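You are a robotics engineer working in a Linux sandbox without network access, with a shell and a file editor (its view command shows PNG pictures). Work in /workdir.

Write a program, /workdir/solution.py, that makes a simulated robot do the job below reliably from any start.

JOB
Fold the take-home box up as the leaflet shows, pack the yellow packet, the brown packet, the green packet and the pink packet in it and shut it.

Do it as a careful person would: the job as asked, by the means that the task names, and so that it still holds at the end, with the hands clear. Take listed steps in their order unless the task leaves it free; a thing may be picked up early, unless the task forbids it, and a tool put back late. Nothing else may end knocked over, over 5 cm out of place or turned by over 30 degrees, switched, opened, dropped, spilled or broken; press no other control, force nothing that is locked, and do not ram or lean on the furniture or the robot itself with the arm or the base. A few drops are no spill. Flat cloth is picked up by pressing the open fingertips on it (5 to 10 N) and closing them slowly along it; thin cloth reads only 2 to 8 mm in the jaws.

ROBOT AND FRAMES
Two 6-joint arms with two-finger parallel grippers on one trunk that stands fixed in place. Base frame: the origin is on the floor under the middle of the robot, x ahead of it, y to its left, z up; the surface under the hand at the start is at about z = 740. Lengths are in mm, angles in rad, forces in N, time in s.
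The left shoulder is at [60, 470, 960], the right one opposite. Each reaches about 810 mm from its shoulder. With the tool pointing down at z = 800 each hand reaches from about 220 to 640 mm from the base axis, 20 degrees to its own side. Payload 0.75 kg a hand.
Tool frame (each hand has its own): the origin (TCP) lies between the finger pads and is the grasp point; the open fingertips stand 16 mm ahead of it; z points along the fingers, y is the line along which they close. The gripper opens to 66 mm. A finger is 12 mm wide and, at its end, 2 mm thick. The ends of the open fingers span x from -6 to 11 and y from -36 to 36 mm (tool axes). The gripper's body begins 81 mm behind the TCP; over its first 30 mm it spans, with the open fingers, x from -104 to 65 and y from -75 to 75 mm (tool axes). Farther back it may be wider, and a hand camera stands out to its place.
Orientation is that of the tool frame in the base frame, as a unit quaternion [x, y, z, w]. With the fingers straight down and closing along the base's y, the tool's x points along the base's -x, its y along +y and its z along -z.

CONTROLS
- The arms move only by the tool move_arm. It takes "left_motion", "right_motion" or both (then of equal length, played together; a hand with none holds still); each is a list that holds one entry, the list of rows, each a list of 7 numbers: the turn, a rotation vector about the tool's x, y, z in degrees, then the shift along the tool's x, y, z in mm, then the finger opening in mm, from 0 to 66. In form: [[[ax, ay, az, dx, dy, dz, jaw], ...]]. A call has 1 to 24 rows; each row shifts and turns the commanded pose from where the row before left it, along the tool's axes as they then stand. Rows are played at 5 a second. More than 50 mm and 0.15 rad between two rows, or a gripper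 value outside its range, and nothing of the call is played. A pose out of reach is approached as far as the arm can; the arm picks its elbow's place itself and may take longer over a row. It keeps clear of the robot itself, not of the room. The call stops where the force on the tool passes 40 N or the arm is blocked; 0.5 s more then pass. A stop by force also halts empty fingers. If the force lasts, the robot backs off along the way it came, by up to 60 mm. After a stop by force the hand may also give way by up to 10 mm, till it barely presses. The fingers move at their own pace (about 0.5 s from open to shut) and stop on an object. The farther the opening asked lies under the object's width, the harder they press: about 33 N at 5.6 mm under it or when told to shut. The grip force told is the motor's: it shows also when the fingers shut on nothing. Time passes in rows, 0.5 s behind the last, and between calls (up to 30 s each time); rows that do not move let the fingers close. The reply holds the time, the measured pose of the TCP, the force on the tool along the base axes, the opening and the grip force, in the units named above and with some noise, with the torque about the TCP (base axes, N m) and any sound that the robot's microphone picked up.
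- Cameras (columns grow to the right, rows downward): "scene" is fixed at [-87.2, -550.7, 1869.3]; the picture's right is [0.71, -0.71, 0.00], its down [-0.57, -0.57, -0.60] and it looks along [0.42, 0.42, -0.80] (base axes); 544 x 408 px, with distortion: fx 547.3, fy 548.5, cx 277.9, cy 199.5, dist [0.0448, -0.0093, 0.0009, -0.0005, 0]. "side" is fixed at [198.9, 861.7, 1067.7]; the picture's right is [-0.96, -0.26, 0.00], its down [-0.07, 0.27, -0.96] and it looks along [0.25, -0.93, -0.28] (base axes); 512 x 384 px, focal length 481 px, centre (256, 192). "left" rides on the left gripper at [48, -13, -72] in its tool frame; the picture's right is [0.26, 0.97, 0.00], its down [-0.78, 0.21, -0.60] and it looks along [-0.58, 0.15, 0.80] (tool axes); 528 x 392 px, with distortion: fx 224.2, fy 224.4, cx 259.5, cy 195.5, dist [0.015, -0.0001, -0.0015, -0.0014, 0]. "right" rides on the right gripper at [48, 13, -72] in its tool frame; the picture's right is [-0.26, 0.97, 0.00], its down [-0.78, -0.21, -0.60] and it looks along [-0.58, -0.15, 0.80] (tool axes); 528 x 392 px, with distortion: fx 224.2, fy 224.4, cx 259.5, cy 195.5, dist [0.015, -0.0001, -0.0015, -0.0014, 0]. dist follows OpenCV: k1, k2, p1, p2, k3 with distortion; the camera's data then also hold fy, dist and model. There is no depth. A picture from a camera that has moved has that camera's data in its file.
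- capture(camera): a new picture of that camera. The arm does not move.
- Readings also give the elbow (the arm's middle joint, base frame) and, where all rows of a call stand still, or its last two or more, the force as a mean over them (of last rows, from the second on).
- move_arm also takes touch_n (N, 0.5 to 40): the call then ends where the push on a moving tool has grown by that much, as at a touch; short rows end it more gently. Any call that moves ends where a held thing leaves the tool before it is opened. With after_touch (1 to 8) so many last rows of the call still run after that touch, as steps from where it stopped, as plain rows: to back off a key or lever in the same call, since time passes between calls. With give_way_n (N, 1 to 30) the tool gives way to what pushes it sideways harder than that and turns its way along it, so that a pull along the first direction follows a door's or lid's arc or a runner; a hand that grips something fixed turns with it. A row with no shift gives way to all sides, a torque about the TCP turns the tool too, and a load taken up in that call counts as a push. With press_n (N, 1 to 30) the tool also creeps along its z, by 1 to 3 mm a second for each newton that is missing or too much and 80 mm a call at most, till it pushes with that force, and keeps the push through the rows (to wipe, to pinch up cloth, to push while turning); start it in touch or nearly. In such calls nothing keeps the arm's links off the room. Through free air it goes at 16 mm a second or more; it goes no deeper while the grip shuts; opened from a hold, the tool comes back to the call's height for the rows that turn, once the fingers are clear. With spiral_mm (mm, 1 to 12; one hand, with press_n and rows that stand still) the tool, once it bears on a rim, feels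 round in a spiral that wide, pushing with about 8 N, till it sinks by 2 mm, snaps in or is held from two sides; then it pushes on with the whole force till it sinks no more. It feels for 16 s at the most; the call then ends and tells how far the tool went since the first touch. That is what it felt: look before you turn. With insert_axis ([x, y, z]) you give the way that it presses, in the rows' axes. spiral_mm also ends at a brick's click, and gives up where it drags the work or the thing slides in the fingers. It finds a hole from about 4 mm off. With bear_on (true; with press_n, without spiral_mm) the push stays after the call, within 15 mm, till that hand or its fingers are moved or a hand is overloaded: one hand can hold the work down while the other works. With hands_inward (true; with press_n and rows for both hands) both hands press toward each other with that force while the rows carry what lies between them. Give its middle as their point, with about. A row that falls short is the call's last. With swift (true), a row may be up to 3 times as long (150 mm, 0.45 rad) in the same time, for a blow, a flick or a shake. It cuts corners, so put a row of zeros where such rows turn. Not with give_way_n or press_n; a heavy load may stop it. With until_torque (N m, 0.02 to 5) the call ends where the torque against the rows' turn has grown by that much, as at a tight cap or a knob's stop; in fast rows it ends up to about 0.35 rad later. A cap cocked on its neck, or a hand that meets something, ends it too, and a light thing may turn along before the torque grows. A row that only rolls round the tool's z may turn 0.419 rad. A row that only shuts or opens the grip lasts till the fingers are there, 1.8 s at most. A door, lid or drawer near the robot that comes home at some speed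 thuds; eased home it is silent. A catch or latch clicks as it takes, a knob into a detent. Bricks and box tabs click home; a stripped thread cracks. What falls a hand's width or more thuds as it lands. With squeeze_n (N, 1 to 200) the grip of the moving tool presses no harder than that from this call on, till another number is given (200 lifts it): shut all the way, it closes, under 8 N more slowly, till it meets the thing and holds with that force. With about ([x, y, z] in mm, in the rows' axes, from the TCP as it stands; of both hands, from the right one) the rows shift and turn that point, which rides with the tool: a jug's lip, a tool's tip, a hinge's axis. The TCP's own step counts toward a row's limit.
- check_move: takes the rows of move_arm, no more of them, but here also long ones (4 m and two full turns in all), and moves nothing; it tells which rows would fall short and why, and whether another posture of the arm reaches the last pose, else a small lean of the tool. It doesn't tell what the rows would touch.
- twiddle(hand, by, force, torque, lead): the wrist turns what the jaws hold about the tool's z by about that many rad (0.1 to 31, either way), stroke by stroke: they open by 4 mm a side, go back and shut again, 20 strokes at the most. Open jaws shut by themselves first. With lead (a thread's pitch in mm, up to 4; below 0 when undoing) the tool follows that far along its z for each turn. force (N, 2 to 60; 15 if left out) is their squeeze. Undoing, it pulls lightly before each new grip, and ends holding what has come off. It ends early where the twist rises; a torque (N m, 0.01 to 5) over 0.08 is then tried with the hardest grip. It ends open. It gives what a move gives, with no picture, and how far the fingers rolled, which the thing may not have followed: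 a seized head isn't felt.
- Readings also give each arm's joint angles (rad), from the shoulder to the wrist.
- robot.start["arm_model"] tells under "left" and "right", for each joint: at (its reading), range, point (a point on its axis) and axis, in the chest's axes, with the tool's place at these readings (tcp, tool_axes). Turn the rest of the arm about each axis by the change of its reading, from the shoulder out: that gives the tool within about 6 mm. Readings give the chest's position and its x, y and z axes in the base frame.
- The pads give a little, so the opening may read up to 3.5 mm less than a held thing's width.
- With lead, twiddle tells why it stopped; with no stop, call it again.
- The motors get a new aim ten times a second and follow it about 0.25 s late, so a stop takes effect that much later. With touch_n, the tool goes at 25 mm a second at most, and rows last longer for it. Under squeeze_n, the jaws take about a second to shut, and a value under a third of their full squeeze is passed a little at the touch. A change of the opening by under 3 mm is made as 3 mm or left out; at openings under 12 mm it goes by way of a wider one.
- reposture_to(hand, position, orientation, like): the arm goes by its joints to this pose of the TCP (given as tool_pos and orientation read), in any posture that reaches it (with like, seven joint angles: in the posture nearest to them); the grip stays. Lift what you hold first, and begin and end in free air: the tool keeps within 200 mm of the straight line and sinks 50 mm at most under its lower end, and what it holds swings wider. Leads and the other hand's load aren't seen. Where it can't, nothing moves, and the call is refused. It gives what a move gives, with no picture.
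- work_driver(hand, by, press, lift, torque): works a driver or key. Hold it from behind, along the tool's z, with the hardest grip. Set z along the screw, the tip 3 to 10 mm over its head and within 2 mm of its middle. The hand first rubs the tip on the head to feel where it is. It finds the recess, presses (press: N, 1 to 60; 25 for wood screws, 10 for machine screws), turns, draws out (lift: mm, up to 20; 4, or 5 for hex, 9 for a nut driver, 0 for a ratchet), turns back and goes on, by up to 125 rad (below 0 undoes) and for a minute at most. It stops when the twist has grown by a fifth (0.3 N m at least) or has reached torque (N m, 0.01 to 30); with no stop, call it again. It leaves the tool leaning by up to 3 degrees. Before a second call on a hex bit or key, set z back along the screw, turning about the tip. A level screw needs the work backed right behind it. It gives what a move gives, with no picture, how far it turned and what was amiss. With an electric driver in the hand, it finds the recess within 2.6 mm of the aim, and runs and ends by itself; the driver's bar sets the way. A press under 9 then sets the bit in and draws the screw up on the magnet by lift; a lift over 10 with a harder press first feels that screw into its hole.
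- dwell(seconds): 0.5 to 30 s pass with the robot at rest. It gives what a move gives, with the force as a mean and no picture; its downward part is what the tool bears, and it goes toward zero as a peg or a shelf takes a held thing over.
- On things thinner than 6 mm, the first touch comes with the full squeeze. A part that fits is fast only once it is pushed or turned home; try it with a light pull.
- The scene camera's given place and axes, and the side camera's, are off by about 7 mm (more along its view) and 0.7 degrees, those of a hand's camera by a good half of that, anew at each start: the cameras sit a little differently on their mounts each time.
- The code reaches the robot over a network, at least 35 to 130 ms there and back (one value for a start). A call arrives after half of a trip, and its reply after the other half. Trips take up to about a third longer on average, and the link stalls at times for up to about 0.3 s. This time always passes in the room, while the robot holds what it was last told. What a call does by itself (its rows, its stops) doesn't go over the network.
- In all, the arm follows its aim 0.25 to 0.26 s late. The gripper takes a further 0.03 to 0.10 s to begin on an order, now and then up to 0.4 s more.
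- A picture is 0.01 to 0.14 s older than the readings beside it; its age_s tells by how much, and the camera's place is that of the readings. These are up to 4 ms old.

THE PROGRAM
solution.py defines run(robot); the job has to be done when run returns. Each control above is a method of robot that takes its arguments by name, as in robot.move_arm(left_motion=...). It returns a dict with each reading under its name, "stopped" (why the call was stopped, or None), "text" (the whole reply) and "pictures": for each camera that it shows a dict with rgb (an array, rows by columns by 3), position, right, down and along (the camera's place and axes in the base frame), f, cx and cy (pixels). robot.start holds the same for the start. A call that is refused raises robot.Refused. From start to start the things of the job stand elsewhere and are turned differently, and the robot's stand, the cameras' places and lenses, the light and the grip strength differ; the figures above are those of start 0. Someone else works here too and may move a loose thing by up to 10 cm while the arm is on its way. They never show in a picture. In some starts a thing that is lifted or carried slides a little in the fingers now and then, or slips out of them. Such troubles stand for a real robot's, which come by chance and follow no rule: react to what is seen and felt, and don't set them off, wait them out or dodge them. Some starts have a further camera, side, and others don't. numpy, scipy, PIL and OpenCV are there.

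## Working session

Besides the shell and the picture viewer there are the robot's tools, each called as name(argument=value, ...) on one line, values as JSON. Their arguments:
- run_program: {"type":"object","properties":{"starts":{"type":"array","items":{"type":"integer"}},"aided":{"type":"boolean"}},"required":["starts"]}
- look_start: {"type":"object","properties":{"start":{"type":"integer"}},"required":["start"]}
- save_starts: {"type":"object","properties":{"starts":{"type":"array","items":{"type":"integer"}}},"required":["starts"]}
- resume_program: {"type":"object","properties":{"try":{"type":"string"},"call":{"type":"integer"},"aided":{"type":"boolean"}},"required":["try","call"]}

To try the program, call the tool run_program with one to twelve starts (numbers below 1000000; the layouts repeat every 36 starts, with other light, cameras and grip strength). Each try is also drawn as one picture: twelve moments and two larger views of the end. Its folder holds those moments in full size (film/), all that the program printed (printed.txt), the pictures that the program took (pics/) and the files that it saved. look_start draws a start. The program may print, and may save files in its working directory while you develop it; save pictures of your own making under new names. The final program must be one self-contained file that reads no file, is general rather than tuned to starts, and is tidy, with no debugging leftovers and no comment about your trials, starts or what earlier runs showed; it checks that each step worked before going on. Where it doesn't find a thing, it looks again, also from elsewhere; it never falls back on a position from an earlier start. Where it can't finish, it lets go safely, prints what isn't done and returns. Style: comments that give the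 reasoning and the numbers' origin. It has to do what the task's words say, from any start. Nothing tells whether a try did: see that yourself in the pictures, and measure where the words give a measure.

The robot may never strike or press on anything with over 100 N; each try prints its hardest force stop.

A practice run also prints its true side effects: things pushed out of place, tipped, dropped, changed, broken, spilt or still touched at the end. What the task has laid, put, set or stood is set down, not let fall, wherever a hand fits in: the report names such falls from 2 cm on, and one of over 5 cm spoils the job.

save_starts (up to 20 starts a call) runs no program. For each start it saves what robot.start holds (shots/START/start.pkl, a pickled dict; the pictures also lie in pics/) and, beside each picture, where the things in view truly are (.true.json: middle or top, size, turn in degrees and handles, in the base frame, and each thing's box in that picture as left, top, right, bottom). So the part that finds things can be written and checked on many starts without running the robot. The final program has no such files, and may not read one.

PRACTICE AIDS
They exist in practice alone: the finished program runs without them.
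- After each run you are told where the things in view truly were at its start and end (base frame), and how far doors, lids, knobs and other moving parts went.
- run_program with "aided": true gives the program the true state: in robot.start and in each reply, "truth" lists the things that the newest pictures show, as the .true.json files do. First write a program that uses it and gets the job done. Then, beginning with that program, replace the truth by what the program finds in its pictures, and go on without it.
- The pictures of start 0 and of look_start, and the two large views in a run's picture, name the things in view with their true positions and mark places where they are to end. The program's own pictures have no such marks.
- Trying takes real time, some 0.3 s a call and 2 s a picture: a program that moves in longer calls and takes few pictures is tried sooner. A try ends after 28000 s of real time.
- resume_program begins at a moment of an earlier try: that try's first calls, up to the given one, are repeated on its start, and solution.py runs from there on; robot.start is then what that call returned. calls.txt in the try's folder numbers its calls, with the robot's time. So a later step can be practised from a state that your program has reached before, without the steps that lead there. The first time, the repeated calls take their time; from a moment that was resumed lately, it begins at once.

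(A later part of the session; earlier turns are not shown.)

```bash
cd /workdir && python3 lg.py 070_start29 14 46 | cut -c1-260; cat src/3_arm.py
```

```text
  PACKET 14 yellow [331 -285 114] 1.02 err[-4 0 -1] z12 tilt0
  PACKET 14 brown [706 -205 88] 0.74 err[0 -7 0] z12 tilt0
  PACKET 14 green [494 -139 0] 0.98 err[-3 -2 -1] z12 tilt0
  PACKET 14 pink [544 -230 36] 0.95 err[-3 -4 -0] z12 tilt0
  SURVEY [417.3 64.9 -11.8] [0.3 -2.1 -0.8] table [251 -382] leaflet [676 151 -3] {'yellow': '[331 -285 114]', 'brown': '[706 -205 88]', 'green': '[494 -139 0]', 'pink': '[544 -230 36]'} sightings 9
STEP call 14 t18 move the green packet aside 
15 t24 stand_by:1367 R[-29 -150 161]d[1 -2 -3]F[1 3 0]w66   
16 t26 travel:1471 R[128 -179 132]d[0 2 4]F[-6 -6 0]w66   
  PACKET 17 green [512 -126 0] 0.99 err[15 11 -1] z12 tilt0
  PACKET 17 yellow [351 -259 109] 0.01 err[16 26 -6] z12 tilt0
  PACKET 17 brown [770 -204 83] 0.99 err[64 -6 -5] z12 tilt0
  PACKET 17 green [512 -126 0] 0.99 err[15 11 -1] z12 tilt0
  PACKET 17 pink [568 -227 32] 0.86 err[21 -1 -4] z12 tilt0
18 t32 travel:1471 R[121 -171 126]d[2 -1 -2]F[5 6 -2]w66   
19 t33 travel:1471    
  PACKET 20 green [496 -139 1] 0.89 err[-1 -2 -0] z12 tilt0
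  PACKET 20 yellow [365 -246 -5] 0.07 err[30 39 60] z12 tilt0
  PACKET 20 brown [594 -200 7] 0.00 err[47 26 -29] z12 tilt0
  PACKET 20 green [496 -139 1] 0.89 err[-1 -2 -0] z12 tilt0
  PACKET 20 pink [545 -228 34] 0.55 err[-2 -2 -2] z12 tilt0
     MISS 21 right 2 [508 -139 868]
21 t39 travel:1471 R[128 -179 125]d[-2 2 -3]F[-6 -7 -2]w66   
22 t40 travel:1471    
  PACKET 23 green [499 -135 0] 0.96 err[2 2 -1] z12 tilt0
  PACKET 23 yellow [411 -415 110] 0.00 err[76 -130 -5] z12 tilt0
  PACKET 23 brown [709 -201 88] 0.94 err[3 -3 -0] z12 tilt0
  PACKET 23 green [499 -135 0] 0.96 err[2 2 -1] z12 tilt0
  PACKET 23 pink [548 -225 35] 0.90 err[1 1 -1] z12 tilt0
24 t42 travel:1471 R[115 -186 32]d[-6 -7 -27]F[7 7 -1]w66   
  PACKET 25 green [454 -148 0] 0.28 err[-43 -11 -1] z12 tilt0
  PACKET 25 yellow [446 -345 120] 0.00 err[111 -60 5] z12 tilt0
  PACKET 25 brown [621 -217 89] 0.30 err[74 9 53] z12 tilt0
  PACKET 25 green [454 -148 0] 0.28 err[-43 -11 -1] z12 tilt0
  PACKET 25 pink [517 -222 38] 0.33 err[-30 4 2] z12 tilt0
26 t44 stand_by:1364 R[123 -178 127]d[3 1 17]F[-1 -1 -1]w66   
27 t47 stand_by:1367    
  PACKET 30 yellow [332 -289 113] 0.94 err[-3 -4 -2] z12 tilt0
  PACKET 30 brown [707 -205 88] 0.65 err[1 -7 0] z12 tilt0
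  PACKET 30 green [495 -140 0] 0.96 err[-2 -3 -1] z12 tilt0
  PACKET 30 pink [546 -230 35] 0.94 err[-1 -4 -1] z12 tilt0
31 t52 travel:1471 R[132 -182 135]d[2 1 7]F[-5 -7 -2]w66   
  PACKET 32 green [512 -125 0] 0.96 err[15 12 -1] z12 tilt0
  PACKET 32 yellow [365 -284 101] 0.02 err[30 1 -14] z12 tilt0
  PACKET 32 brown [769 -189 83] 0.97 err[63 9 -5] z12 tilt0
  PACKET 32 green [512 -125 0] 0.96 err[15 12 -1] z12 tilt0
  PACKET 32 pink [567 -226 32] 0.94 err[20 -0 -4] z12 tilt0
33 t58 travel:1471 R[120 -171 131]d[0 -1 3]F[4 5 -1]w66   
34 t59 travel:1471    
  PACKET 35 green [496 -139 1] 0.89 err[-1 -2 -0] z12 tilt0
  PACKET 35 yellow [288 -278 51] 0.13 err[-47 7 -64] z12 tilt0
  PACKET 35 brown [609 -304 60] 0.00 err[62 -78 24] z12 tilt0
  PACKET 35 green [496 -139 1] 0.89 err[-1 -2 -0] z12 tilt0
  PACKET 35 pink [544 -228 35] 0.58 err[-3 -2 -1] z12 tilt0
36 t64 travel:1471 R[128 -181 125]d[-2 0 -3]F[-6 -6 -1]w66   
37 t66 travel:1471    
  PACKET 38 green [498 -137 0] 0.93 err[1 0 -1] z12 tilt0
  PACKET 38 yellow [456 -460 140] 0.00 err[121 -175 25] z12 tilt0
  PACKET 38 brown [708 -202 87] 0.95 err[2 -4 -1] z12 tilt0
  PACKET 38 green [498 -137 0] 0.93 err[1 0 -1] z12 tilt0
  PACKET 38 pink [546 -226 35] 0.90 err[-1 -0 -1] z12 tilt0
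>> Trouble when trying to move the green packet aside: the green packet doesn't keep still
39 t67 withdraw:2273    
40 t68 withdraw:2273 R[131 -181 130]d[1 0 2]F[8 7 1]w66   
     MISS 41 right 100 [516 -139 917]
41 t70 withdraw:2275 R[100 -218 134]d[-38 -39 -43]F[-11 -12 1]w66   
     !! 42 stopped in row 4 (right hand): the force on the tool passed its limit at 40 N (the readings are from after the stop); t
42 t71 stand_by:1367 R[105 -213 136]d[41 112 -86]F[6 6 -1]w66   
>> While withdrawing: stopped in row 4 (right hand): the force on the tool passed its limit at 40 N (the readings are from after the stop); the commanded pose is now the measured one
43 t72 withdraw:2273    
     MISS 44 right 13 [476 -165 876]
44 t74 withdraw:2273 R[103 -215 148]d[-2 -2 13]F[3 1 -1]w66   
     MISS 45 right 125 [494 -160 922]
     !! 45 stopped in row 4 (right hand): the arm was blocked; the commanded pose is now the measured one ['stopped in row 4 (righ
45 t75 withdraw:2275 R[92 -226 120]d[-30 -21 -63]F[-2 0 -1]w66   
>> While withdrawing: stopped in row 4 (right hand): the arm was blocked; the commanded pose is now the measured one
46 t76 withdraw:2273    


# ------------------------------------------------------------------------------------ the arms
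# The robot's readings are some mm and degrees off, and its joints are soft and stick. So each
# arm has a model that is calibrated from pictures, and its commands are led on by what the
# joints will lag. A wanted push is made by commanding as far beyond as the joints give under it.

JOINTS = [0, 1, 3, 4, 5, 6]         # the third of the seven readings belongs to no real joint
OPEN = 66.0
TIP = vec(3.5, 0, 16)               # middle of the fingertips in the tool frame, found by touch
TIP_HALF = 5.0                      # half the width of a fingertip
STIFFNESS = vec(145, 300, 296, 54, 90, 10)      # N m / rad, from pressing on the table
# Calibration: offsets of the six joints, shift and turn of the camera on its mount, shift and
# turn of the arm's foot. The spreads follow the errors that the robot's description gives.
ARM_SPREAD = np.repeat([0.02, 0.05, 3.0, 0.007, 2.0, 0.003], 3)

# Where the fingertips are to be, how the tool is turned, the opening and the push on the work.
Aim = namedtuple('Aim', 'tip axes jaw push', defaults=(None, None, NONE))


class Arm:
    def __init__(self, name, start):
        model, chest = start['arm_model'][name], vec(*start['chest position'])
        self.name = name
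        self.zero = np.array(model['at'])[JOINTS]
        self.axis = np.array([unit(model['axis'][j]) for j in JOINTS])
        self.pivot = np.array(model['point'])[JOINTS] + chest
        self.limits = np.array(model['range'])[JOINTS] + [0.03, -0.03]
        self.limits[2, 0] = 0.45    # a straighter elbow gains no reach, and may bend the wrong way
        self.home = model['tcp'] + chest, squared(model['tool_axes'])
        self.calibration = np.zeros(18)
        self.lag = np.zeros(6)      # learnt on top of the friction model
        self.jaw = OPEN
        self.holding = False        # keeps the senses, so that friction doesn't eat the push
        self.adrift = False         # the robot has cut the command short, by an unknown amount
        self.read(start)
        self.halt()

    def read(self, reply):
        def get(key):
            return reply[f'{self.name}_{key}']
        self.joints = np.array(get('joint angles'))[JOINTS]
        self.told = vec(*get('tool_pos')), Rotation.from_quat(get('orientation')).as_matrix()
        self.width = get('grip_width')
        self.adrift |= f'{self.name} hand out of reach' in reply.get('text', '')

    def halt(self):
        """At the start and after a stop, the robot's command is where the arm stands."""
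        self.command, self.adrift = self.told, False
        self.lifting = False        # takes the shoulder's friction as spent downwards
        if not self.holding or norm(self.pose()[0] - self.aim.tip) > 10:
            self.wanted = self.joints
            self.aim = Aim(*self.pose(), self.jaw)
            self.sense = np.zeros(6)        # the way in which each joint last moved
            self.holding = False

    def chain(self, joints):
        """The TCP and tool axes as the robot reckons them, with the joints' axes and pivots."""
        turned, shift, axes, pivots = np.eye(3), NONE, [], []
        for axis, pivot, angle in zip(self.axis, self.pivot, joints - self.zero):
            axes.append(turned @ axis)
            pivots.append(turned @ pivot + shift)
            turned = turned @ rot(axis * angle)
            shift = pivots[-1] - turned @ pivot
        return turned @ self.home[0] + shift, turned @ self.home[1], np.array(axes), np.array(pivots)

    def pose(self, joints=None, calibration=None):
        """Where the fingertips truly are and how the tool is turned."""
        c = self.calibration if calibration is None else calibration
        tcp, axes = self.chain((self.joints if joints is None else joints) + c[:6])[:2]
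        foot = rot(c[15:])
        return foot @ (tcp + axes @ TIP - self.pivot[0]) + self.pivot[0] + c[12:15], foot @ axes

    def solve(self, aim, joints):
        """The joint angles for an aim, near the given ones, and by how many mm they miss it."""
        c = self.calibration
        foot = rot(c[15:])
        axes = foot.T @ aim.axes
        tcp = foot.T @ (aim.tip - self.pivot[0] - c[12:15]) + self.pivot[0] - axes @ TIP
        for _ in range(30):
            here, turned, spin, pivots = self.chain(joints + c[:6])
            error = np.r_[tcp - here, 200 * logrot(axes @ turned.T)]    # 200 mm: the hand's length
            if norm(error) < 0.03:
                break
            slope = np.vstack([np.cross(spin, here - pivots).T, 200 * spin.T])
            damping = np.eye(6) * (4 + 0.05 * error @ error)
            step = np.linalg.solve(slope.T @ slope + damping, slope.T @ error)
            joints, before = np.clip(joints + step, *self.limits.T), joints
            if norm(joints - before) < 2e-5:
                break
        return joints, norm(error)

    def posture(self, aim):
        """As solve, but from afar: elbow up, forearm unrolled and wrist bent down."""
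        swing = np.radians(heading(aim.tip - self.pivot[0]) - heading(self.home[0] - self.pivot[0]))
        seed = vec(self.zero[0] + self.axis[0, 2] * swing, 0.7, 1.3, 0, 0.9, 0)
        axes = self.chain(seed)[1]
        seed[5] = np.radians(heading(axes.T @ aim.axes[:, 0])) * np.sign(self.axis[5] @ self.home[1][:, 2])
        return self.solve(aim, np.clip(seed, *self.limits.T))

    def line(self, start, end, step):
        """Aims along the straight way, at most `step` mm and 0.11 rad apart."""
        spin = logrot(start.axes.T @ end.axes)
        count = int(max(norm(end.tip - start.tip) / step, norm(spin) / 0.11)) + 1
        return [Aim(start.tip + (end.tip - start.tip) * t, start.axes @ rot(spin * t),
                    start.jaw + (end.jaw - start.jaw) * t, start.push + (end.push - start.push) * t)
                for t in np.arange(1, count + 1) / count]

    def swing(self, end):
        """Aims along the straight way, with the tool turned as the joints take it most simply."""
        start, first, last = self.aim, self.wanted, self.posture(end)[0]
        turned = [self.chain(first + (last - first) * t)[1] for t in np.linspace(0, 1, 9)]
        spin = 8 * max(norm(logrot(a.T @ b)) for a, b in zip(turned, turned[1:]))
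        count = int(max(norm(end.tip - start.tip) / 44, spin / 0.135, max(abs(last - first)) / 0.16)) + 1
        return [Aim(start.tip + (end.tip - start.tip) * t, self.pose(first + (last - first) * t)[1],
                    start.jaw + (end.jaw - start.jaw) * t) for t in np.arange(1, count) / count] + [end]

    def friction(self, joints):
        """The middle and half the width of the band in which each joint sticks (rad), measured by
        moving it to and fro. The shoulder's band grows with the weight that it holds out."""
        tcp, _, _, pivots = self.chain(joints)
        out = [norm((point - pivots[0])[:2]) / 1000 for point in (pivots[2], pivots[4], tcp)]
        load = 0.8 * out[0] + out[1] + 0.4 * out[2]
        return (vec(0, 14.7 - 27.5 * load, -4, 0, 3.4, 0) / 1000 + self.lag,
                vec(2.9, 7.8 + 14.5 * load, 6.4, 4.7, 3.5, 3.5) / 1000)

    def give(self, joints, push):
        tcp, axes, spin, pivots = self.chain(joints)
        return np.cross(spin, tcp + axes @ TIP - pivots) @ push / 1000 / STIFFNESS

    def rows(self, path):
        """For each aim of the path, the rows of move_arm that lead to it."""
        rows, joints = [], self.joints
        last = joints + self.give(joints, self.aim.push)
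        for aim in path:
            joints = self.solve(aim, joints)[0]
            loaded = joints + self.give(joints, aim.push)
            if not self.holding:
                change = loaded - last
                self.sense = np.where(abs(change) > 1e-5, np.clip(change / 0.001, -1, 1), self.sense)
            if self.lifting:
                self.sense[1] = 1
            middle, half = self.friction(loaded)
            (tcp, axes), last = self.command, loaded
            self.command = self.chain(loaded + middle + half * self.sense)[:2]
            shift, spin = self.command[0] - tcp, logrot(axes.T @ self.command[1])
            count = int(max(norm(shift) / 49, norm(spin) / 0.147)) + 1      # a row's limits
            rows.append([[*np.degrees(spin / count), *(shift / count @ axes @ rot(spin * k / count)),
                          np.clip(aim.jaw, 0, OPEN)] for k in range(count)])
            self.aim, self.jaw, self.wanted = aim, aim.jaw, joints
        return rows

    def learn(self):
        """After a move in free air, what the joints still lack is lag that the model missed;
        unless the command was cut short, which then shows by where they are."""
        if self.adrift:
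            middle, half = self.friction(self.joints)
            self.command, self.adrift = self.chain(self.joints + middle + half * self.sense)[:2], False
        else:
            self.lag += 0.8 * np.clip(self.wanted - self.joints, -0.02, 0.02) * (abs(self.sense) > 0.99)


def leaning(lean, towards):
    """Tool axes: fingers down, the hand leant over to a heading, camera on top, jaws level."""
    return turn(UP, towards) @ turn(V, lean) @ np.diag([-1.0, 1, -1])


def across(lean, outward=10):
    """Tool axes: jaws closing along v and the fingers pointing that far to +v and to +u."""
    return turn(U, lean) @ turn(V, -outward) @ np.diag([-1.0, 1, -1])


def finger(axes, side, jaw, corner=False):
    """From the middle of the fingertips to the one on the given side, or to its lower corner."""
    low = -TIP_HALF * np.sign(axes[2, 0]) * (corner and abs(axes[2, 0]) > 0.03)
    return axes @ vec(low, np.sign(axes[:, 1] @ side) * jaw / 2, 0)
```

```bash
cd /workdir && cat src/7_rig.py
```

```text
# ------------------------------------------------------------------------ moving and looking

ROOM = Place(0, 0, 0)
CAMERA = vec(44.5, 0, -88)          # a hand's camera, from the middle of the fingertips
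FREE_SIGHT = unit([-0.28, 0, 1])    # the middle of the part of its picture that the fingers leave


def viewing(axes, x, y, distance):
    """The aim from which a hand's camera sees a point of the table clear of its open fingers."""
    return Aim(vec(x, y, 0) - axes @ (FREE_SIGHT * distance + CAMERA), axes, OPEN)


class Rig:
    """Both arms and the cameras. Aims are in the box's frame unless another one is given."""

    def __init__(self, robot):
        self.robot = robot
        self.left, self.right = Arm('left', robot.start), Arm('right', robot.start)
        self.cameras = Cameras({'left': self.left, 'right': self.right})
        self.box = None
        self.views = []
        self.clicks = 0
        self.holds = {}
        self.doubts = {}

    def note(self, reply):
        self.left.read(reply)
        self.right.read(reply)
        self.clicks += sum(line.count('click') for line in reply['text'].splitlines() if 'heard' in line)

    def send(self, rows, **options):
        reply = self.robot.move_arm(**options, **{f'{arm.name}_motion': [np.array(own, float).tolist()]
                                                  for arm, own in rows.items()})
        self.note(reply)
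        if reply['stopped']:
            self.left.halt()
            self.right.halt()
            raise Trouble(reply['stopped'])

    def play(self, paths, still=1, learn=False, **options):
        """Lead each arm along its path of aims (in the room), both in step."""
        groups = {arm: arm.rows(path) for arm, path in paths.items()}
        rows = {arm: [] for arm in paths}
        for k in range(max(map(len, groups.values())) + still):
            due = {arm: group[k] if k < len(group) else [] for arm, group in groups.items()}
            for arm, new in due.items():
                rows[arm] += new
                pause = [0] * 6 + rows[arm][-1][6:]
                rows[arm] += [pause] * (max(1, *map(len, due.values())) - len(new))
        for first in range(0, len(rows[arm]), 24):
            self.send({arm: own[first:first + 24] for arm, own in rows.items()}, **options)
        if learn:
            for arm in paths:
                arm.learn()

    def grip(self, arm, jaw, still=2, **options):
        """Open or shut the jaws, and leave the arm's command as it is."""
        arm.jaw = min(jaw, OPEN)
        arm.aim = arm.aim._replace(jaw=arm.jaw)
        self.send({arm: [[0] * 6 + [arm.jaw]] * (1 + still)}, **options)

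    def to_room(self, aim, last, frame=None):
        """An aim in the room's terms; what it leaves open stays as in the last one."""
        frame = frame or self.box
        return Aim(frame.world(aim.tip), last.axes if aim.axes is None else frame.axes @ aim.axes,
                   last.jaw if aim.jaw is None else aim.jaw, frame.axes @ aim.push)

    def path(self, arm, *aims, step=40.0, frame=None):
        path = [arm.aim]
        for aim in aims:
            aim = aim if isinstance(aim, Aim) else Aim(aim)
            path += arm.line(path[-1], self.to_room(aim, path[-1], frame), step)
        return path[1:]

    def go(self, arm, *aims, step=40.0, frame=None, **options):
        """Move in straight lines through aims or mere points, by at most `step` mm a row."""
        self.play({arm: self.path(arm, *aims, step=step, frame=frame)}, **options)

    def fly(self, aims, frame=None):
        """Bring hands to their aims through free air, turning them as suits the joints."""
        self.play({arm: arm.swing(self.to_room(aim, arm.aim, frame)) for arm, aim in aims.items()},
                  learn=True)

    def slide(self, arm, *aims, step=40.0, **options):
        """As go, with the fingers sliding on what they hold. The robot takes that for a slip and
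        stops both arms, so both are told their aims again."""
        paths = {arm: self.path(arm, *aims, step=step)}
        for _ in range(3):
            try:
                return self.play(paths, **options)
            except Trouble as trouble:
                if 'left the tool' not in str(trouble):
                    raise
                paths = {each: paths.get(each, [each.aim])[-1:] for each in (self.left, self.right)}

    def wait(self, seconds):
        self.note(self.robot.dwell(seconds=seconds))

    def tip(self, arm):
        return self.box.local(arm.pose()[0])

    def raised(self, arm, height):
        """The path straight up to a height above the table, without any push."""
        here = arm.aim._replace(push=NONE)
        top = here._replace(tip=vec(*here.tip[:2], max(here.tip[2], TABLE + height)))
        return [here] + arm.line(here, top, 30)

    def rise(self, arm, height):
        arm.holding = False
        self.holds.pop(arm.name, None)
        if arm.aim.tip[2] < TABLE + height - 1:
            self.play({arm: self.raised(arm, height)}, still=0)

    def hold(self, arm, u, v, axes, force, jaw=0.0):
        """Pin the card to the table with the fingertips' lower corner. True if the hold is new."""
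        spot = vec(u, v, CARD) - finger(axes, V, 0, corner=True)
        if arm.holding and self.holds.get(arm.name) == (u, v) and norm(self.tip(arm) - spot) < 12:
            self.press(arm, force)
            return False
        self.rise(arm, 25 if norm(self.tip(arm) - spot) < 60 else 90)
        self.fly({arm: Aim(spot + UP * np.clip(self.tip(arm)[2], 25, 90), axes, jaw)})
        self.go(arm, spot + UP * 12, step=25, learn=True)
        self.go(arm, spot, Aim(spot, push=-UP * force), step=6)
        arm.holding = True
        self.holds[arm.name] = u, v
        return True

    def press(self, arm, force):
        if abs(arm.aim.push[2] + force) > 1:
            self.play({arm: [arm.aim._replace(push=-UP * force)]})

    def braced(self, arm, sideways, steps=1):
        """A path on which a hand that holds the box leans against the other hand's push."""
        end = vec(*(self.box.axes @ sideways)[:2], arm.aim.push[2])
        return [arm.aim._replace(push=arm.aim.push + (end - arm.aim.push) * (k + 1) / steps)
                for k in range(steps)]

    def capture(self, *cameras):
        pictures = [self.robot.capture(camera=camera)['pictures'][camera] for camera in cameras]
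        return [self.cameras.view(*each) for each in zip(cameras, pictures)]

    def expect(self, name, angle, low, high):
        """Note that a crease is being moved: where it should end, and where it may."""
        self.box[name] = angle
        self.doubts[name] = low, high

    def look(self):
        """Update the box from new pictures."""
        self.views = self.capture(*(arm.name for arm in (self.left, self.right) if not arm.holding), 'scene')
        fits = []
        # If the box isn't near its last place, it has been moved: search for it in each view.
        for searched in [None] + self.views:
            box, views = copy.deepcopy(self.box), [copy.copy(view) for view in self.views]
            if searched:
                search_place(box, searched, 117, 24)
            fits.append((*track(box, views, self.doubts), box))
            if fits[-1][0] > 0.55:
                break
        self.quality, doubts, box = max(fits, key=lambda fit: fit[0])
        if self.quality < 0.35:
            raise Trouble("the box doesn't show clearly")
        moved = norm((box.pose - self.box.pose) * [1, 1, 2])
        self.box, self.doubts = box, doubts
        if moved > 20 and (self.left.holding or self.right.holding):
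            raise Trouble('the box is not where it was to be held')
```

```bash
cd /workdir && cat src/9a_table.py
```

```text
# --------------------------------------------------------------------------- getting ready

# Where the middle of the box's base is to lie. For the near side it is farther off, or the left
# hand would meet the robot's body. Both wrists reach all four ears only at the second place. For
# the lid the box is pulled to the right, so that the right hand can hold the lid down.
SIDE_PLACE, TRAY_PLACE, LID_PLACE = vec(402, 0, 0), vec(378, 0, 0), vec(388, -74, 0)
FETCH_BEYOND = 100.0                # at a greater y the blank is too far off for the right hand
HUB = vec(490, -230)                # open table between the packets, the leaflet and the box


class Bench(Rig):
    """The rig with what it knows of the table, and the handling of the packets."""

    def __init__(self, robot):
        super().__init__(robot)
        self.table = self.leaflet = None
        self.packets = {}           # the poses of those that lie on the table
        self.packed = []            # the colours of those in the box
        self.carrying = None        # the colour of the one in the right hand,
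        self.grasp = self.taken = None          # how it is held, and the aim at which it was taken

    def stand_by(self, *arms):
        """Take hands up and aside, from where their cameras still watch the work."""
        aims = {self.left: viewing(leaning(35, 100), 380, 190, 380),
                self.right: viewing(leaning(30, -95), 420, -190, 330)}
        for arm in arms:
            self.rise(arm, 110)
        away = {arm: aims[arm] for arm in arms if norm(ROOM.world(aims[arm].tip) - arm.aim.tip) > 15}
        if away:
            self.fly(away, ROOM)

    def watch(self, arm, lean, v, distance, name=None):
        """Look at the box, with one hand over a point of its middle line; and from other
        places too, as long as the named crease stays in doubt."""
        towards = 90 if arm is self.left else -90
        for less, farther, higher in ((0, 0, 0), (15, 25, 50), (0, -35, 25)):
            aim = viewing(leaning(lean - less, towards), 0, v + farther * np.sign(towards), distance + higher)
            self.rise(arm, min(aim.tip[2], 75))
            self.fly({arm: aim})
            self.look()
            if name not in self.doubts:
                return

    def find_blank(self):
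        """Search the table for the flat blank, from one place after another."""
        for y in (200, 50, 350, -80):
            self.fly({self.left: viewing(across(0, 0), 420, y, 400),
                      self.right: viewing(leaning(20, -90), 470, -300, 370)}, ROOM)
            views = self.capture('scene', 'left', 'right')
            for view in views[:2]:
                box = Box(430, y - 70, 0)
                search_place(box, view, 198, 48)
                self.cameras.places = [box.pose.copy()]
                if self.cameras.add(box, copy.copy(view), 2):
                    self.cameras.sightings.clear()
                    self.box = box
                    return views
        raise GiveUp("the flat box wasn't found")

    def calibrate(self, pairs, slack, views=()):
        """Sight the blank from pairs of aims (left, right), and solve for the calibration."""
        views = list(views)
        for left, right in pairs:
            aims = {arm: aim for arm, aim in ((self.left, left), (self.right, right)) if aim}
            self.fly(aims, ROOM)
            views += self.capture(*(arm.name for arm in aims))
        views += self.capture('scene')
        fitted = [view.camera for view in views if self.cameras.add(self.box, view, slack)]
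        for arm in (self.left, self.right):
            if fitted.count(arm.name) < 2:
                raise Trouble(f"the {arm.name} hand's camera didn't see the flat box well")
            if arm.name not in self.cameras.corners:
                self.cameras.find_fingertips([view for view in views if view.camera == arm.name])
        self.box.pose = self.cameras.solve()
        for view in views:
            self.cameras.locate(view)
        return views

    def survey(self):
        """Find the blank, calibrate on it, and find the table's edges, the leaflet and the packets."""
        views = self.find_blank()
        x, y = min(self.box.pose[0], 450), self.box.pose[1]
        views = self.calibrate(
            [(viewing(leaning(30, 100), x, y + 90, 310), viewing(across(0, 5), 430, min(y - 200, -150), 360)),
             (viewing(across(-15, 12), x, y + 140, 290), viewing(leaning(35, -100), x, y - 70, 310)),
             (viewing(leaning(10, 70), x, y + 200, 300), viewing(across(18, 12), x, y - 80, 290))], 11, views)
        self.table = find_table(views, self.box)
        self.leaflet = find_leaflet(views, self.box)
        self.spot_packets(views)

    def spot_packets(self, views, least=20):
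        """Note the packets that are seen anew, or clearly seen to lie at least so far off."""
        for colour in COLOURS:
            if colour not in self.packed and colour != self.carrying:
                known = self.packets.get(colour)
                pose, share = find_packet(colour, views, known)
                if share > 0.4 if known is None else share > 0.6 and apart(pose, known) > least:
                    self.packets[colour] = pose

    def look(self):
        super().look()
        self.spot_packets(self.views)

    def fitting(self, place, edge):
        """The place nearest to this one at which the near flap can be prised up: a fingertip that
        comes down just beyond the table's edge would catch on the table instead of the card."""
        xs = sorted(place[0] + np.arange(-4, 31, 2), key=lambda x: abs(x - place[0] - 0.1))
        return vec(next(x for x in xs if not -19 < self.table[0] - (x - edge) < 10), place[1], 0)

    def obstacles(self, colour=None):
        others = [packet_surface(pose) for c, pose in self.packets.items() if c != colour]
        return np.vstack([leaflet_points(self.leaflet, range(0, 300, 15), 30), box_rims(self.box), *others])

    def travel(self, goal):
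        """Take the right hand to an aim in the room, by way of the hub if things stand between."""
        arm, obstacles = self.right, self.obstacles(self.carrying)
        tall = obstacles[obstacles[:, 2] > min(arm.aim.tip[2], goal.tip[2]) - 18]

        def gap(aim):
            swept = np.linalg.norm((tall - aim.tip)[:, :2], axis=1).min() - 70 if self.carrying else 99
            return min(hand_gap(aim, obstacles), swept)

        def lead(path, **options):
            # A turning hand tilts the packet, whose low end has to keep its height all the same.
            dips = [max(aim.tip[2] - self.load(*aim[:2])[:, 2].min() - GRASP_HEIGHT - 1, 0) if self.carrying else 0 for aim in path]
            self.play({arm: [aim._replace(tip=aim.tip + UP * dip) for aim, dip in zip(path, dips)]}, **options)

        path = arm.swing(goal)
        if min(map(gap, path)) < min(15, gap(arm.aim) - 2, gap(goal) - 2):
            hub = vec(*HUB, max(arm.aim.tip[2], goal.tip[2]))
            lead(arm.line(arm.aim, arm.aim._replace(tip=hub), 40), still=0)
            lead(arm.swing(goal._replace(tip=hub)), still=0)
            path = arm.line(arm.aim, goal, 40)
        lead(path, learn=True)

    def load(self, tip, axes, slip=NONE):
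        """The carried packet's corners, after it has slid along, up and pitched in the fingers."""
        level = axes @ leaning(self.grasp.lean, 0).T
        return (PACKET @ turn(V, slip[2]).T + vec(slip[0] - self.grasp.offset, 0, slip[1] + PACKET_MIDDLE - GRASP_HEIGHT)) @ level.T + tip

    def seek_packet(self, colour):
        """Look for a packet all over the table."""
        self.packets.pop(colour, None)
        self.stand_by(self.left, self.right)
        for aim in (None, viewing(leaning(20, -90), 450, -300, 370), viewing(across(0, 15), 560, -150, 370),
                    viewing(leaning(30, -130), 540, -20, 340), viewing(across(0, 0), 330, -200, 370)):
            if aim:
                self.fly({self.right: aim}, ROOM)
            self.spot_packets(self.capture('right', 'left', 'scene'))
            if colour in self.packets:
                return
        raise GiveUp(f"the {colour} packet wasn't found")

    def pick(self, colour, choose):
        """Pick a packet up. choose(pose) plans that: it gives the grasp and the aims for taking
        and for putting, or None. Returns the aim for putting, if there was such a plan."""
        arm = self.right
        # The packet is looked at from nearer and nearer, since it may be moved meanwhile.
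        backs = [70, 0]
        for _ in range(7):
            plan = choose(self.packets[colour])
            if not plan:
                return None
            self.grasp, take, put = plan
            if not backs:
                break
            self.rise(arm, 63 if norm((take.tip - arm.aim.tip)[:2]) < 60 else 110)
            self.travel(take._replace(tip=take.tip + UP * 50 - take.axes[:, 2] * backs[0], jaw=OPEN))
            views = self.capture('right')
            pose, share = find_packet(colour, views, self.packets[colour])
            off = apart(pose, self.packets[colour])
            self.spot_packets(views, 0)     # the fingers have to pass between it and its neighbours
            if share < (0.2 if off < 15 else 0.4):
                self.seek_packet(colour)
                backs = [70, 0]
            else:
                self.packets[colour] = pose
                backs = backs[1:] if off < 15 else [70, 0]
        else:
            raise Trouble(f"the {colour} packet doesn't keep still")
        self.travel(take._replace(tip=take.tip + UP * 30))
        self.play({arm: arm.line(arm.aim, take, 12)})
        # 5 N hold the 16 g packet safely and stay under what dents or cracks food.
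        self.grip(arm, 0, still=5, squeeze_n=5)
        self.carrying, self.taken = colour, take._replace(jaw=0.0)
        self.check_grip()
        return put._replace(jaw=0.0)

    def bring(self, put):
        """Carry the packet to above an aim: over other packets and, once it stands, the tray."""
        height = 74 if self.box['front wall'] > 5 else 48
        self.rise(self.right, height)
        self.check_grip()
        self.travel(put._replace(tip=vec(*put.tip[:2], TABLE + height)))
        self.check_grip()

    def set_down(self, put):
        """Lower the packet, allowing for how far it has slid along between the fingers."""
        arm, colour = self.right, self.carrying
        view, = self.capture('right')
        slip, share = fit_outline(lambda x: self.load(*arm.pose(), x), NONE, vec(4, 3, 6),
                                  [Outline(view, packet_votes(view, colour))])
        along = put.axes @ leaning(self.grasp.lean, 0)[0]
        lowest = put._replace(tip=put.tip + UP - along * slip[0] * (share[0] > 0.5))
        self.play({arm: arm.line(arm.aim, lowest._replace(tip=lowest.tip + UP * 30), 20)}, learn=True)
        self.play({arm: arm.line(arm.aim, lowest, 8)})
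        self.check_grip()
        self.let_go()
        self.packets[colour] = vec(*(put.tip - along * self.grasp.offset)[:2], heading(along))

    def has_packet(self):
        return self.carrying and self.right.width > 18      # rolled on its side, it is 24 mm wide

    def check_grip(self):
        if not self.has_packet():
            raise Trouble(f'the {self.carrying} packet is not in the hand')

    def let_go(self):
        """Open just enough to free the packet, as its neighbours may lie close, and lift the hand."""
        arm = self.right
        self.grip(arm, arm.width + 7, still=3, squeeze_n=200)
        self.carrying = None
        self.rise(arm, 80)

    def park(self, colours, shapes, needed):
        """Move one of these packets to a place outside the given shapes from which it can be
        packed; as long as needed(pose) says so, since someone else may move it first."""
        def choose(pose):
            obstacles = self.obstacles(colour)
            takes = ways_to_take(self.right, pose, obstacles) if colour not in colours or needed(pose) else []
            for place, (grasp, take) in itertools.product(places, takes):
                put = way_to_put(self.right, grasp, take, place, obstacles)
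                if put:
                    return grasp, take, put
            return None

        # On a tight table it may take another order, or another packet has to make room first.
        # Failing that, any one that can be moved is.
        orders = [colours[k:] + colours[:k] for k in range(len(colours))]
        orders += [[c, *colours] for c in self.packets if c not in colours] + [[c] for c in colours]
        for order in orders:
            colour = order[0]
            places = parking_places(shapes, [self.packets[c] for c in order],
                                    [pose for c, pose in self.packets.items() if c not in order],
                                    self.table, self.leaflet, self.right.pivot[0])
            if choose(self.packets[colour]):
                break
        else:
            raise Trouble(f'no way to move the {colours[0]} packet aside')
        self.stand_by(self.left)
        put = self.pick(colour, choose)
        if put:
            self.bring(put)
            self.set_down(put)

    def drag(self, goal):
        """Slide the blank under the shut fingertips, which grip card (0.55) better than it grips
        the table (0.45). It takes two hands, far apart, to turn it."""
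        leans = {self.left: leaning(28, 105), self.right: leaning(35, -115)}
        self.stand_by(self.right)
        self.watch(self.left, 30, 60, 240)
        start, obstacles = self.box.pose, self.obstacles()

        def stroke(arm, spots, end):
            for v in spots:
                first, last = (Aim(Place(*pose).world(V * v), leans[arm], 0) for pose in (start, end))
                if (descent_gap(first, obstacles) > 6 and first.tip[0] > self.table[0] + 20
                        and can_reach(arm, first) and can_reach(arm, last)):
                    return v, last.tip
            return None

        end = goal + UP * 0.15 * (goal - start)     # the fingertips creep, by about that much of a turn
        strokes = {self.left: stroke(self.left, (230, 190, 150), end),
                   self.right: stroke(self.right, (-108, -60, -20), end)}
        if start[1] > FETCH_BEYOND or not all(strokes.values()):
            end = halfway(start, goal)      # pulled from ahead of its middle, it trails truly
            strokes = {self.left: stroke(self.left, (-40, 0, 40, 80), end)}
        if not all(strokes.values()):
            raise GiveUp('the box lies out of reach')
        forces = {}
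        for arm, (v, tip) in strokes.items():
            # Pushed away from its shoulder, a hand digs in by itself.
            outward = (tip - self.box.world(V * v)) @ unit((tip - arm.pivot[0]) * [1, 1, 0])
            forces[arm] = np.interp(outward, [0, 20], [15, 9])
            self.hold(arm, 0, v, self.box.axes.T @ leans[arm], forces[arm])
            arm.holding = False
        self.box.pose = end.copy()
        for part in range(3):       # the later parts make up for what the soft arms lag
            ways = {arm: (tip - arm.pose()[0]) * [1, 1, 0] for arm, (_, tip) in strokes.items()}
            longest = max(map(norm, ways.values()))
            if longest < 4:
                break
            steps = np.linspace(0, 1, int(longest / 8) + 2)
            self.play({arm: [arm.aim._replace(tip=arm.aim.tip + way * t,
                                              push=arm.aim.push + 0.3 * forces[arm] * unit(way) * (part == 0))
                             for t in steps] for arm, way in ways.items()}, still=2)
        self.play({arm: self.raised(arm, 75) for arm in strokes}, still=0)
        self.stand_by(self.right)
        self.watch(self.left, 30, 60, 240)

    def fine_calibration(self):
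        """Sight the blank once more from close by, with the wrists turned as in the work."""
        x, y = self.box.pose[:2]
        self.cameras.places.append(self.box.pose.copy())
        self.rise(self.right, 110)
        self.calibrate([(viewing(across(-12, 15), x, y + 230, 210), viewing(leaning(35, -90), x, y - 20, 200)),
                        (viewing(leaning(5, 45), x, y + 170, 220), viewing(across(12, 10), x, y - 70, 200)),
                        (viewing(leaning(30, 90), x, y + 80, 200), viewing(leaning(5, -40), x, y - 140, 230))], 2)
```

```bash
cd /workdir && ls runs/070_start29 runs/070_start29/film | head -50; sed -n 15,46p runs/070_start29/calls.txt | cut -c1-220; cat dev/hook.py
```

```text
runs/070_start29:
calls.txt
film
film.png
free.pkl
job_000.pkl
job_014.pkl
job_051.pkl
job_075.pkl
job_088.pkl
job_101.pkl
job_114.pkl
job_127.pkl
job_140.pkl
job_153.pkl
log.txt
look_051.pkl
look_075.pkl
look_088.pkl
look_101.pkl
look_114.pkl
look_127.pkl
look_140.pkl
look_153.pkl
pics
pk_014_brown.pkl
pk_014_green.pkl
pk_014_pink.pkl
pk_014_yellow.pkl
pk_017_brown.pkl
pk_017_green.pkl
pk_017_pink.pkl
pk_017_yellow.pkl
pk_020_brown.pkl
pk_020_green.pkl
pk_020_pink.pkl
pk_020_yellow.pkl
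pk_023_brown.pkl
pk_023_green.pkl
pk_023_pink.pkl
pk_023_yellow.pkl
pk_025_brown.pkl
pk_025_green.pkl
pk_025_pink.pkl
pk_025_yellow.pkl
pk_030_brown.pkl
pk_030_green.pkl
pk_030_pink.pkl
pk_030_yellow.pkl
pk_032_brown.pkl
15 23.6 s move_arm
16 26.1 s move_arm
17 26.2 s capture
18 31.9 s move_arm
19 32.9 s move_arm
20 33.0 s capture
21 38.9 s move_arm
22 40.2 s move_arm
23 40.3 s capture
24 42.0 s move_arm
25 42.1 s capture
26 43.6 s move_arm
27 47.2 s move_arm
28 47.3 s capture
29 47.4 s capture
30 47.5 s capture
31 51.7 s move_arm
32 51.8 s capture
33 57.6 s move_arm
34 58.6 s move_arm
35 58.7 s capture
36 64.5 s move_arm
37 65.7 s move_arm
38 65.8 s capture
39 67.3 s move_arm
40 68.5 s move_arm
41 69.9 s move_arm
42 71.2 s move_arm
43 72.5 s move_arm
44 73.7 s move_arm
45 75.3 s move_arm
46 76.5 s move_arm


# ================================================================== DEV HOOK (never shipped)
import pickle, glob, time, os, traceback
from scipy.spatial import cKDTree
np.set_printoptions(suppress=True, linewidth=220, precision=1)
exec(open('/workdir/dev/geo.py').read())
CFG = dict(OVERRIDE=False, STOP=None, RUN=None, MOVES=True)
exec(CFGTEXT)
TRUE = {'left side':'near side','right side':'far side','left front ear':'near front ear','right front ear':'far front ear','left back ear':'near back ear','right back ear':'far back ear','front wall':'front wall','wall top':'wall top','inner wall':'inner wall','back wall':'back wall','lid':'lid','left lid wing':'near wing','right lid wing':'far wing','lid flap':'flap'}
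def short(n): return ''.join(w[0] for w in n.split()) + ('g' if 'wing' in n else 'l' if n == 'flap' else '')
_LOG = open('log.txt', 'w')
def log(*a): print(*a, file=_LOG, flush=True)
def fmt(v, d=0): return '[' + ' '.join(f'{x:.{d}f}' for x in np.ravel(v)) + ']'
class Spy:
    def __init__(s, robot):
        s.r = robot; s.n = 0; s.start = robot.start; s.Refused = robot.Refused; s.t = robot.start.get('clock', 0)
        s.parts = {}; s.fresh = {}; s.packets = []; s.job = None; s.last = None; s.tbox = None
    def take(s, r):
        s.t = r.get('clock', s.t); s.last = r
        for x in r.get('truth') or []:
            n = x['name'].replace('take-home box', '').strip()
            if n in TRUE: s.parts[TRUE[n]] = x; s.fresh[TRUE[n]] = s.n
            if n == '': s.tbox = x
            if n == 'packet':
                s.packets = [p for p in s.packets if p[0] >= s.n - 3 and norm(np.subtract(p[1]['centre'], x['centre'])) > 6] + [(s.n, x)]
        m = [l[:200] for l in r.get('text', '').split('\n') if any(w in l for w in ('sound', 'click', 'thud', 'heard', 'reach', 'stopped in')) and not l.startswith('clock')]
        if m or r.get('stopped'): log('     !!', s.n, r.get('stopped'), m[:2])
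        return r
    def truebox(s, age=3):
        if not s.tbox: return None
        P = {k: v for k, v in s.parts.items() if s.fresh[k] >= s.n - age}
        ys = [heading(np.subtract(P['far ' + k]['pivot'], P['near ' + k]['pivot'])) for k in ('side', 'wing') if 'far ' + k in P and 'near ' + k in P]
        b = Box(*s.tbox['centre'][:2], np.mean(ys) if ys else s.tbox['yaw'])
        for k, v in s.parts.items(): b[k] = v['now']
        if 'lid' in P and 'back wall' not in P:
            x = b.local(np.array(P['lid']['pivot'])); b['back wall'] = heading([x[1] - 86.5, x[2] - 1.5]); P['back wall'] = 0
        b.fresh = list(P); b.tilt = s.tbox['tilt']
        return b
    def line(s, age=0):
        b = s.truebox(age)
        if b is None: return ''
        return 'T%s%s ' % (fmt(b.pose), '/%d' % b.tilt if b.tilt else '') + ' '.join(f'{short(k)}={b[k]:.0f}' for k in NAMES if k in b.fresh and abs(b[k]) >= 1)
    def __getattr__(s, name):
        f = getattr(s.r, name)
        def call(**kw):
            s.n += 1
            r = s.take(f(**kw))
            if name == 'capture': r['pictures'][kw['camera']]['call'] = s.n
            return r
        return call
def held(job):
    P = [p[1] for p in SPY.packets if p[0] == SPY.n]
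    if not getattr(job, 'carrying', None) or not P: return ''
    tip, axes = job.right.pose(); t = min(P, key=lambda p: norm(p['centre'] - tip))
    h = Place(0, 0, heading(axes[:, 1]) - 90).axes
    return 'P%s/%d/%d' % (fmt(h.T @ (t['centre'] - tip)), t['tilt'], wrap(t['yaw'] - heading(axes[:, 1]) - 90, 180))
_note = Rig.note
def note(self, reply):
    _note(self, reply)
    if CFG['MOVES'] and self.box is not None:
        import sys
        f = sys._getframe(1); names = []
        while f and len(names) < 1:
            if f.f_code.co_name not in ('play', 'go', 'fly', 'wait', 'rise', 'note', 'play_', 'send', 'grip', 'slide', 'lead', '<lambda>'): names.append(f'{f.f_code.co_name}:{f.f_lineno}')
            f = f.f_back
        s = self.robot
        log(f'   {s.n:3d} {s.t:4.0f} {names[0]:20s}', *[f"{a.name[0].upper()}{fmt(self.tip(a))}d{fmt(self.box.axes.T @ (a.pose()[0] - a.aim.tip))}F{fmt(self.box.axes.T @ reply[a.name + '_force'])}w{a.width:.0f}" for a in (self.left, self.right) if self.tip(a)[2] < 200], s.line(), held(self))
Rig.note = note
FREE = []
_learn = Arm.learn
def learn(self):
    FREE.append(dict(n=SPY.n, t=SPY.t, arm=self.name, wanted=self.wanted.copy(), joints=self.joints.copy(), sense=self.sense.copy(), lag=self.lag.copy(), friction=self.friction(self.wanted), command=self.command, tip=self.aim.tip, push=self.aim.push, err=self.pose()[0] - self.aim.tip))
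    pickle.dump(FREE, open('free.pkl', 'wb'))
    _learn(self)
Arm.learn = learn
_play = Rig.play
def play_(self, paths, **kw):
    g = (99,)
    for i in range(max(len(p) for p in paths.values())):
        H = [handpts(a, *(paths[a][min(i, len(paths[a]) - 1)][:3] if a in paths else (*a.pose(), a.width))) for a in (self.left, self.right)] if i % 2 == 0 else None
        if H and np.linalg.norm(H[0]['rail'][0] - H[1]['rail'][0]) < 300: g = min(g, gap(*H) + (i,))
    if g[0] < 10: log('     GAP', self.robot.n + 1, g)
    for a, p in paths.items():
        miss = a.solve(p[-1], a.posture(p[-1])[0])[1]
        if miss > 2: log('     MISS', self.robot.n + 1, a.name, round(miss), fmt(p[-1].tip))
    return _play(self, paths, **kw)
Rig.play = play_
_cview = Cameras.view
def cview(self, camera, picture):
    v = _cview(self, camera, picture); v.call = picture.get('call', 0); return v
Cameras.view = cview
def vrec(v): return dict(camera=v.camera, call=v.call, position=v.position, axes=v.axes, white=v.white, told=v.told)
_look = Rig.look
def look_(self, *a, **kw):
    s = self.robot; prior, doubts = copy.deepcopy(self.box), dict(self.doubts); t0 = time.process_time(); err = None
    try: out = _look(self, *a, **kw)
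    except Trouble as e: err = e
    b = s.truebox()
    msg = ' '.join(f'{short(k)}={self.box[k]:.0f}' + (('' if abs(self.box[k] - b[k]) < 2.5 else f'({b[k]:.0f})' + ('*' if abs(self.box[k] - b[k]) > 7 else '')) if b and k in b.fresh else '?' * bool(b)) for k in NAMES if abs(self.box[k]) >= 1 or b and abs(b[k]) >= 2)
    log(f'  LOOK {s.n} q={getattr(self, "quality", 0):.2f} cpu{time.process_time() - t0:.1f}', fmt(self.box.pose, 1), 'err' + fmt(self.box.pose - b.pose, 1) if b else '', msg, err or '')
    pickle.dump(dict(prior=(prior.pose, prior.angles), doubts=doubts, views=[vrec(v) for v in self.views], got=(self.box.pose, self.box.angles), truth=b and (b.pose, b.angles, b.fresh),
                     hands=[(a.pose(), a.width) for a in (self.left, self.right)], packed=list(getattr(self, 'packed', [])), packets=dict(getattr(self, 'packets', {}))), open(f'look_{s.n:03d}.pkl', 'wb'))
    if CFG['OVERRIDE'] and b:
        if err or norm((self.box.pose - b.pose)[:2]) > 12: self.box.pose = b.pose
        for k in b.fresh: self.box[k] = b[k] if abs(b[k]) > 1 else 0
        self.doubts = {}
    elif err: raise err
    else: return out
Rig.look = look_
def plain(x):
    if isinstance(x, (Arm, Cameras, Box, View)): return {'__c': type(x).__name__, **{k: plain(v) for k, v in x.__dict__.items() if k not in ('tone', 'clear', 'arms')}}
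    if isinstance(x, tuple) and hasattr(x, '_fields'): return {'__t': type(x).__name__, 'v': [plain(v) for v in x]}
    if type(x) in (list, tuple): return type(x)(plain(v) for v in x)
    if type(x) is dict: return {k: plain(v) for k, v in x.items()}
    return x
def unplain(x):
    if type(x) is dict and '__c' in x:
        o = object.__new__(globals()[x['__c']]); o.__dict__.update({k: unplain(v) for k, v in x.items() if k != '__c'}); return o
    if type(x) is dict and '__t' in x: return globals()[x['__t']](*[unplain(v) for v in x['v']])
    if type(x) in (list, tuple): return type(x)(unplain(v) for v in x)
    if type(x) is dict: return {k: unplain(v) for k, v in x.items()}
    return x
def save(job):
    s = job.robot
    pickle.dump(dict(job=plain({k: v for k, v in job.__dict__.items() if k not in ('robot', 'views')}), spy={k: v for k, v in s.__dict__.items() if k not in ('r', 'start', 'Refused', 'job', 'last')}, start0=s.start0), open(f'job_{s.n:03d}.pkl', 'wb'))
_next = Job.next_step
def next_(self):
    step = _next(self); s = self.robot
    log(f'STEP call {s.n} t{s.t:.0f}', step and step[0], '|', s.line(3))
    s.steps.append(step and step[0])
    save(self)
    if step and CFG['STOP'] and any(w in step[0] for w in CFG['STOP'].split('|')) and len(s.steps) > s.first: raise SystemExit
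    if step and 'look into' not in step[0] and sum(x == step[0] for x in s.steps[s.first - 1:]) > CFG.get('MAX', 5): print('too many'); raise SystemExit
    return step
Job.next_step = next_
_survey = Bench.survey
def survey_(self):
    _survey(self); s = self.robot; b = s.truebox(9)
    log('  SURVEY', fmt(self.box.pose, 1), b and fmt(self.box.pose - b.pose, 1), 'table', fmt(self.table), 'leaflet', fmt(self.leaflet), {k: fmt(v) for k, v in self.packets.items()}, 'sightings', len(self.cameras.sightings))
Bench.survey = survey_
_fp = find_packet
def find_packet(colour, views, *a, **kw):
    r = _fp(colour, views, *a, **kw); P = [p[1] for p in SPY.packets]
    t = min(P, key=lambda p: norm(np.subtract(p['centre'][:2], r[0][:2]))) if P else None
    pickle.dump(dict(views=[vrec(v) for v in views], a=plain(a), kw=plain(kw), got=r, truth=t), open(f'pk_{SPY.n:03d}_{colour}.pkl', 'wb'))
    log('  PACKET', SPY.n, colour, fmt(r[0]), '%.2f' % r[1], t and 'err%s z%.0f tilt%d' % (fmt([*(r[0][:2] - t['centre'][:2]), wrap(r[0][2] - t['yaw'], 180)]), t['centre'][2] - TABLE, t['tilt']))
    return r
_sd = Bench.let_go
def sd(self):
    log('  SLIP', SPY.n, *[fmt(x, 2) for x in getattr(self, 'slip', ())], self.grasp); _sd(self)
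Bench.let_go = sd
_print = print
def print(*a, **kw):
    if 'file' not in kw: _print('>>', *a, file=_LOG, flush=True)
    _print(*a, **kw)
_Job, _run = Job, run
def run(robot):
    global SPY, Job
    SPY = s = Spy(robot); s.steps = []; s.first = 1
    if CFG['RUN']:
        files = sorted(glob.glob(f"/workdir/runs/{CFG['RUN']}/job_{CFG['CALL']:03d}.pkl"))
        d = pickle.load(open(files[0], 'rb')); s.__dict__.update(d['spy']); s.start = d['start0']; s.first = len(s.steps); s.steps.pop()
        job = _Job(s); job.__dict__.update(unplain(d['job'])); job.cameras.arms = {'left': job.left, 'right': job.right}
        job.tries.clear()
        Job = lambda robot: job
        if CFG.get('PRE'): globals()['job'] = job
    else: s.start0 = {k: v for k, v in robot.start.items() if k not in ('pictures', 'truth')}
    try:
        if CFG.get('PRE'): exec(open('/workdir/dev/' + CFG['PRE'] + '.py').read(), globals())
        _run(s)
    except SystemExit: print('STOPPED by hook')
    except Exception: print(traceback.format_exc())
    print(f'calls {s.n} t{s.t:.0f} steps {len(s.steps)} last: {s.steps[-1]} |', s.line(10**6))
```

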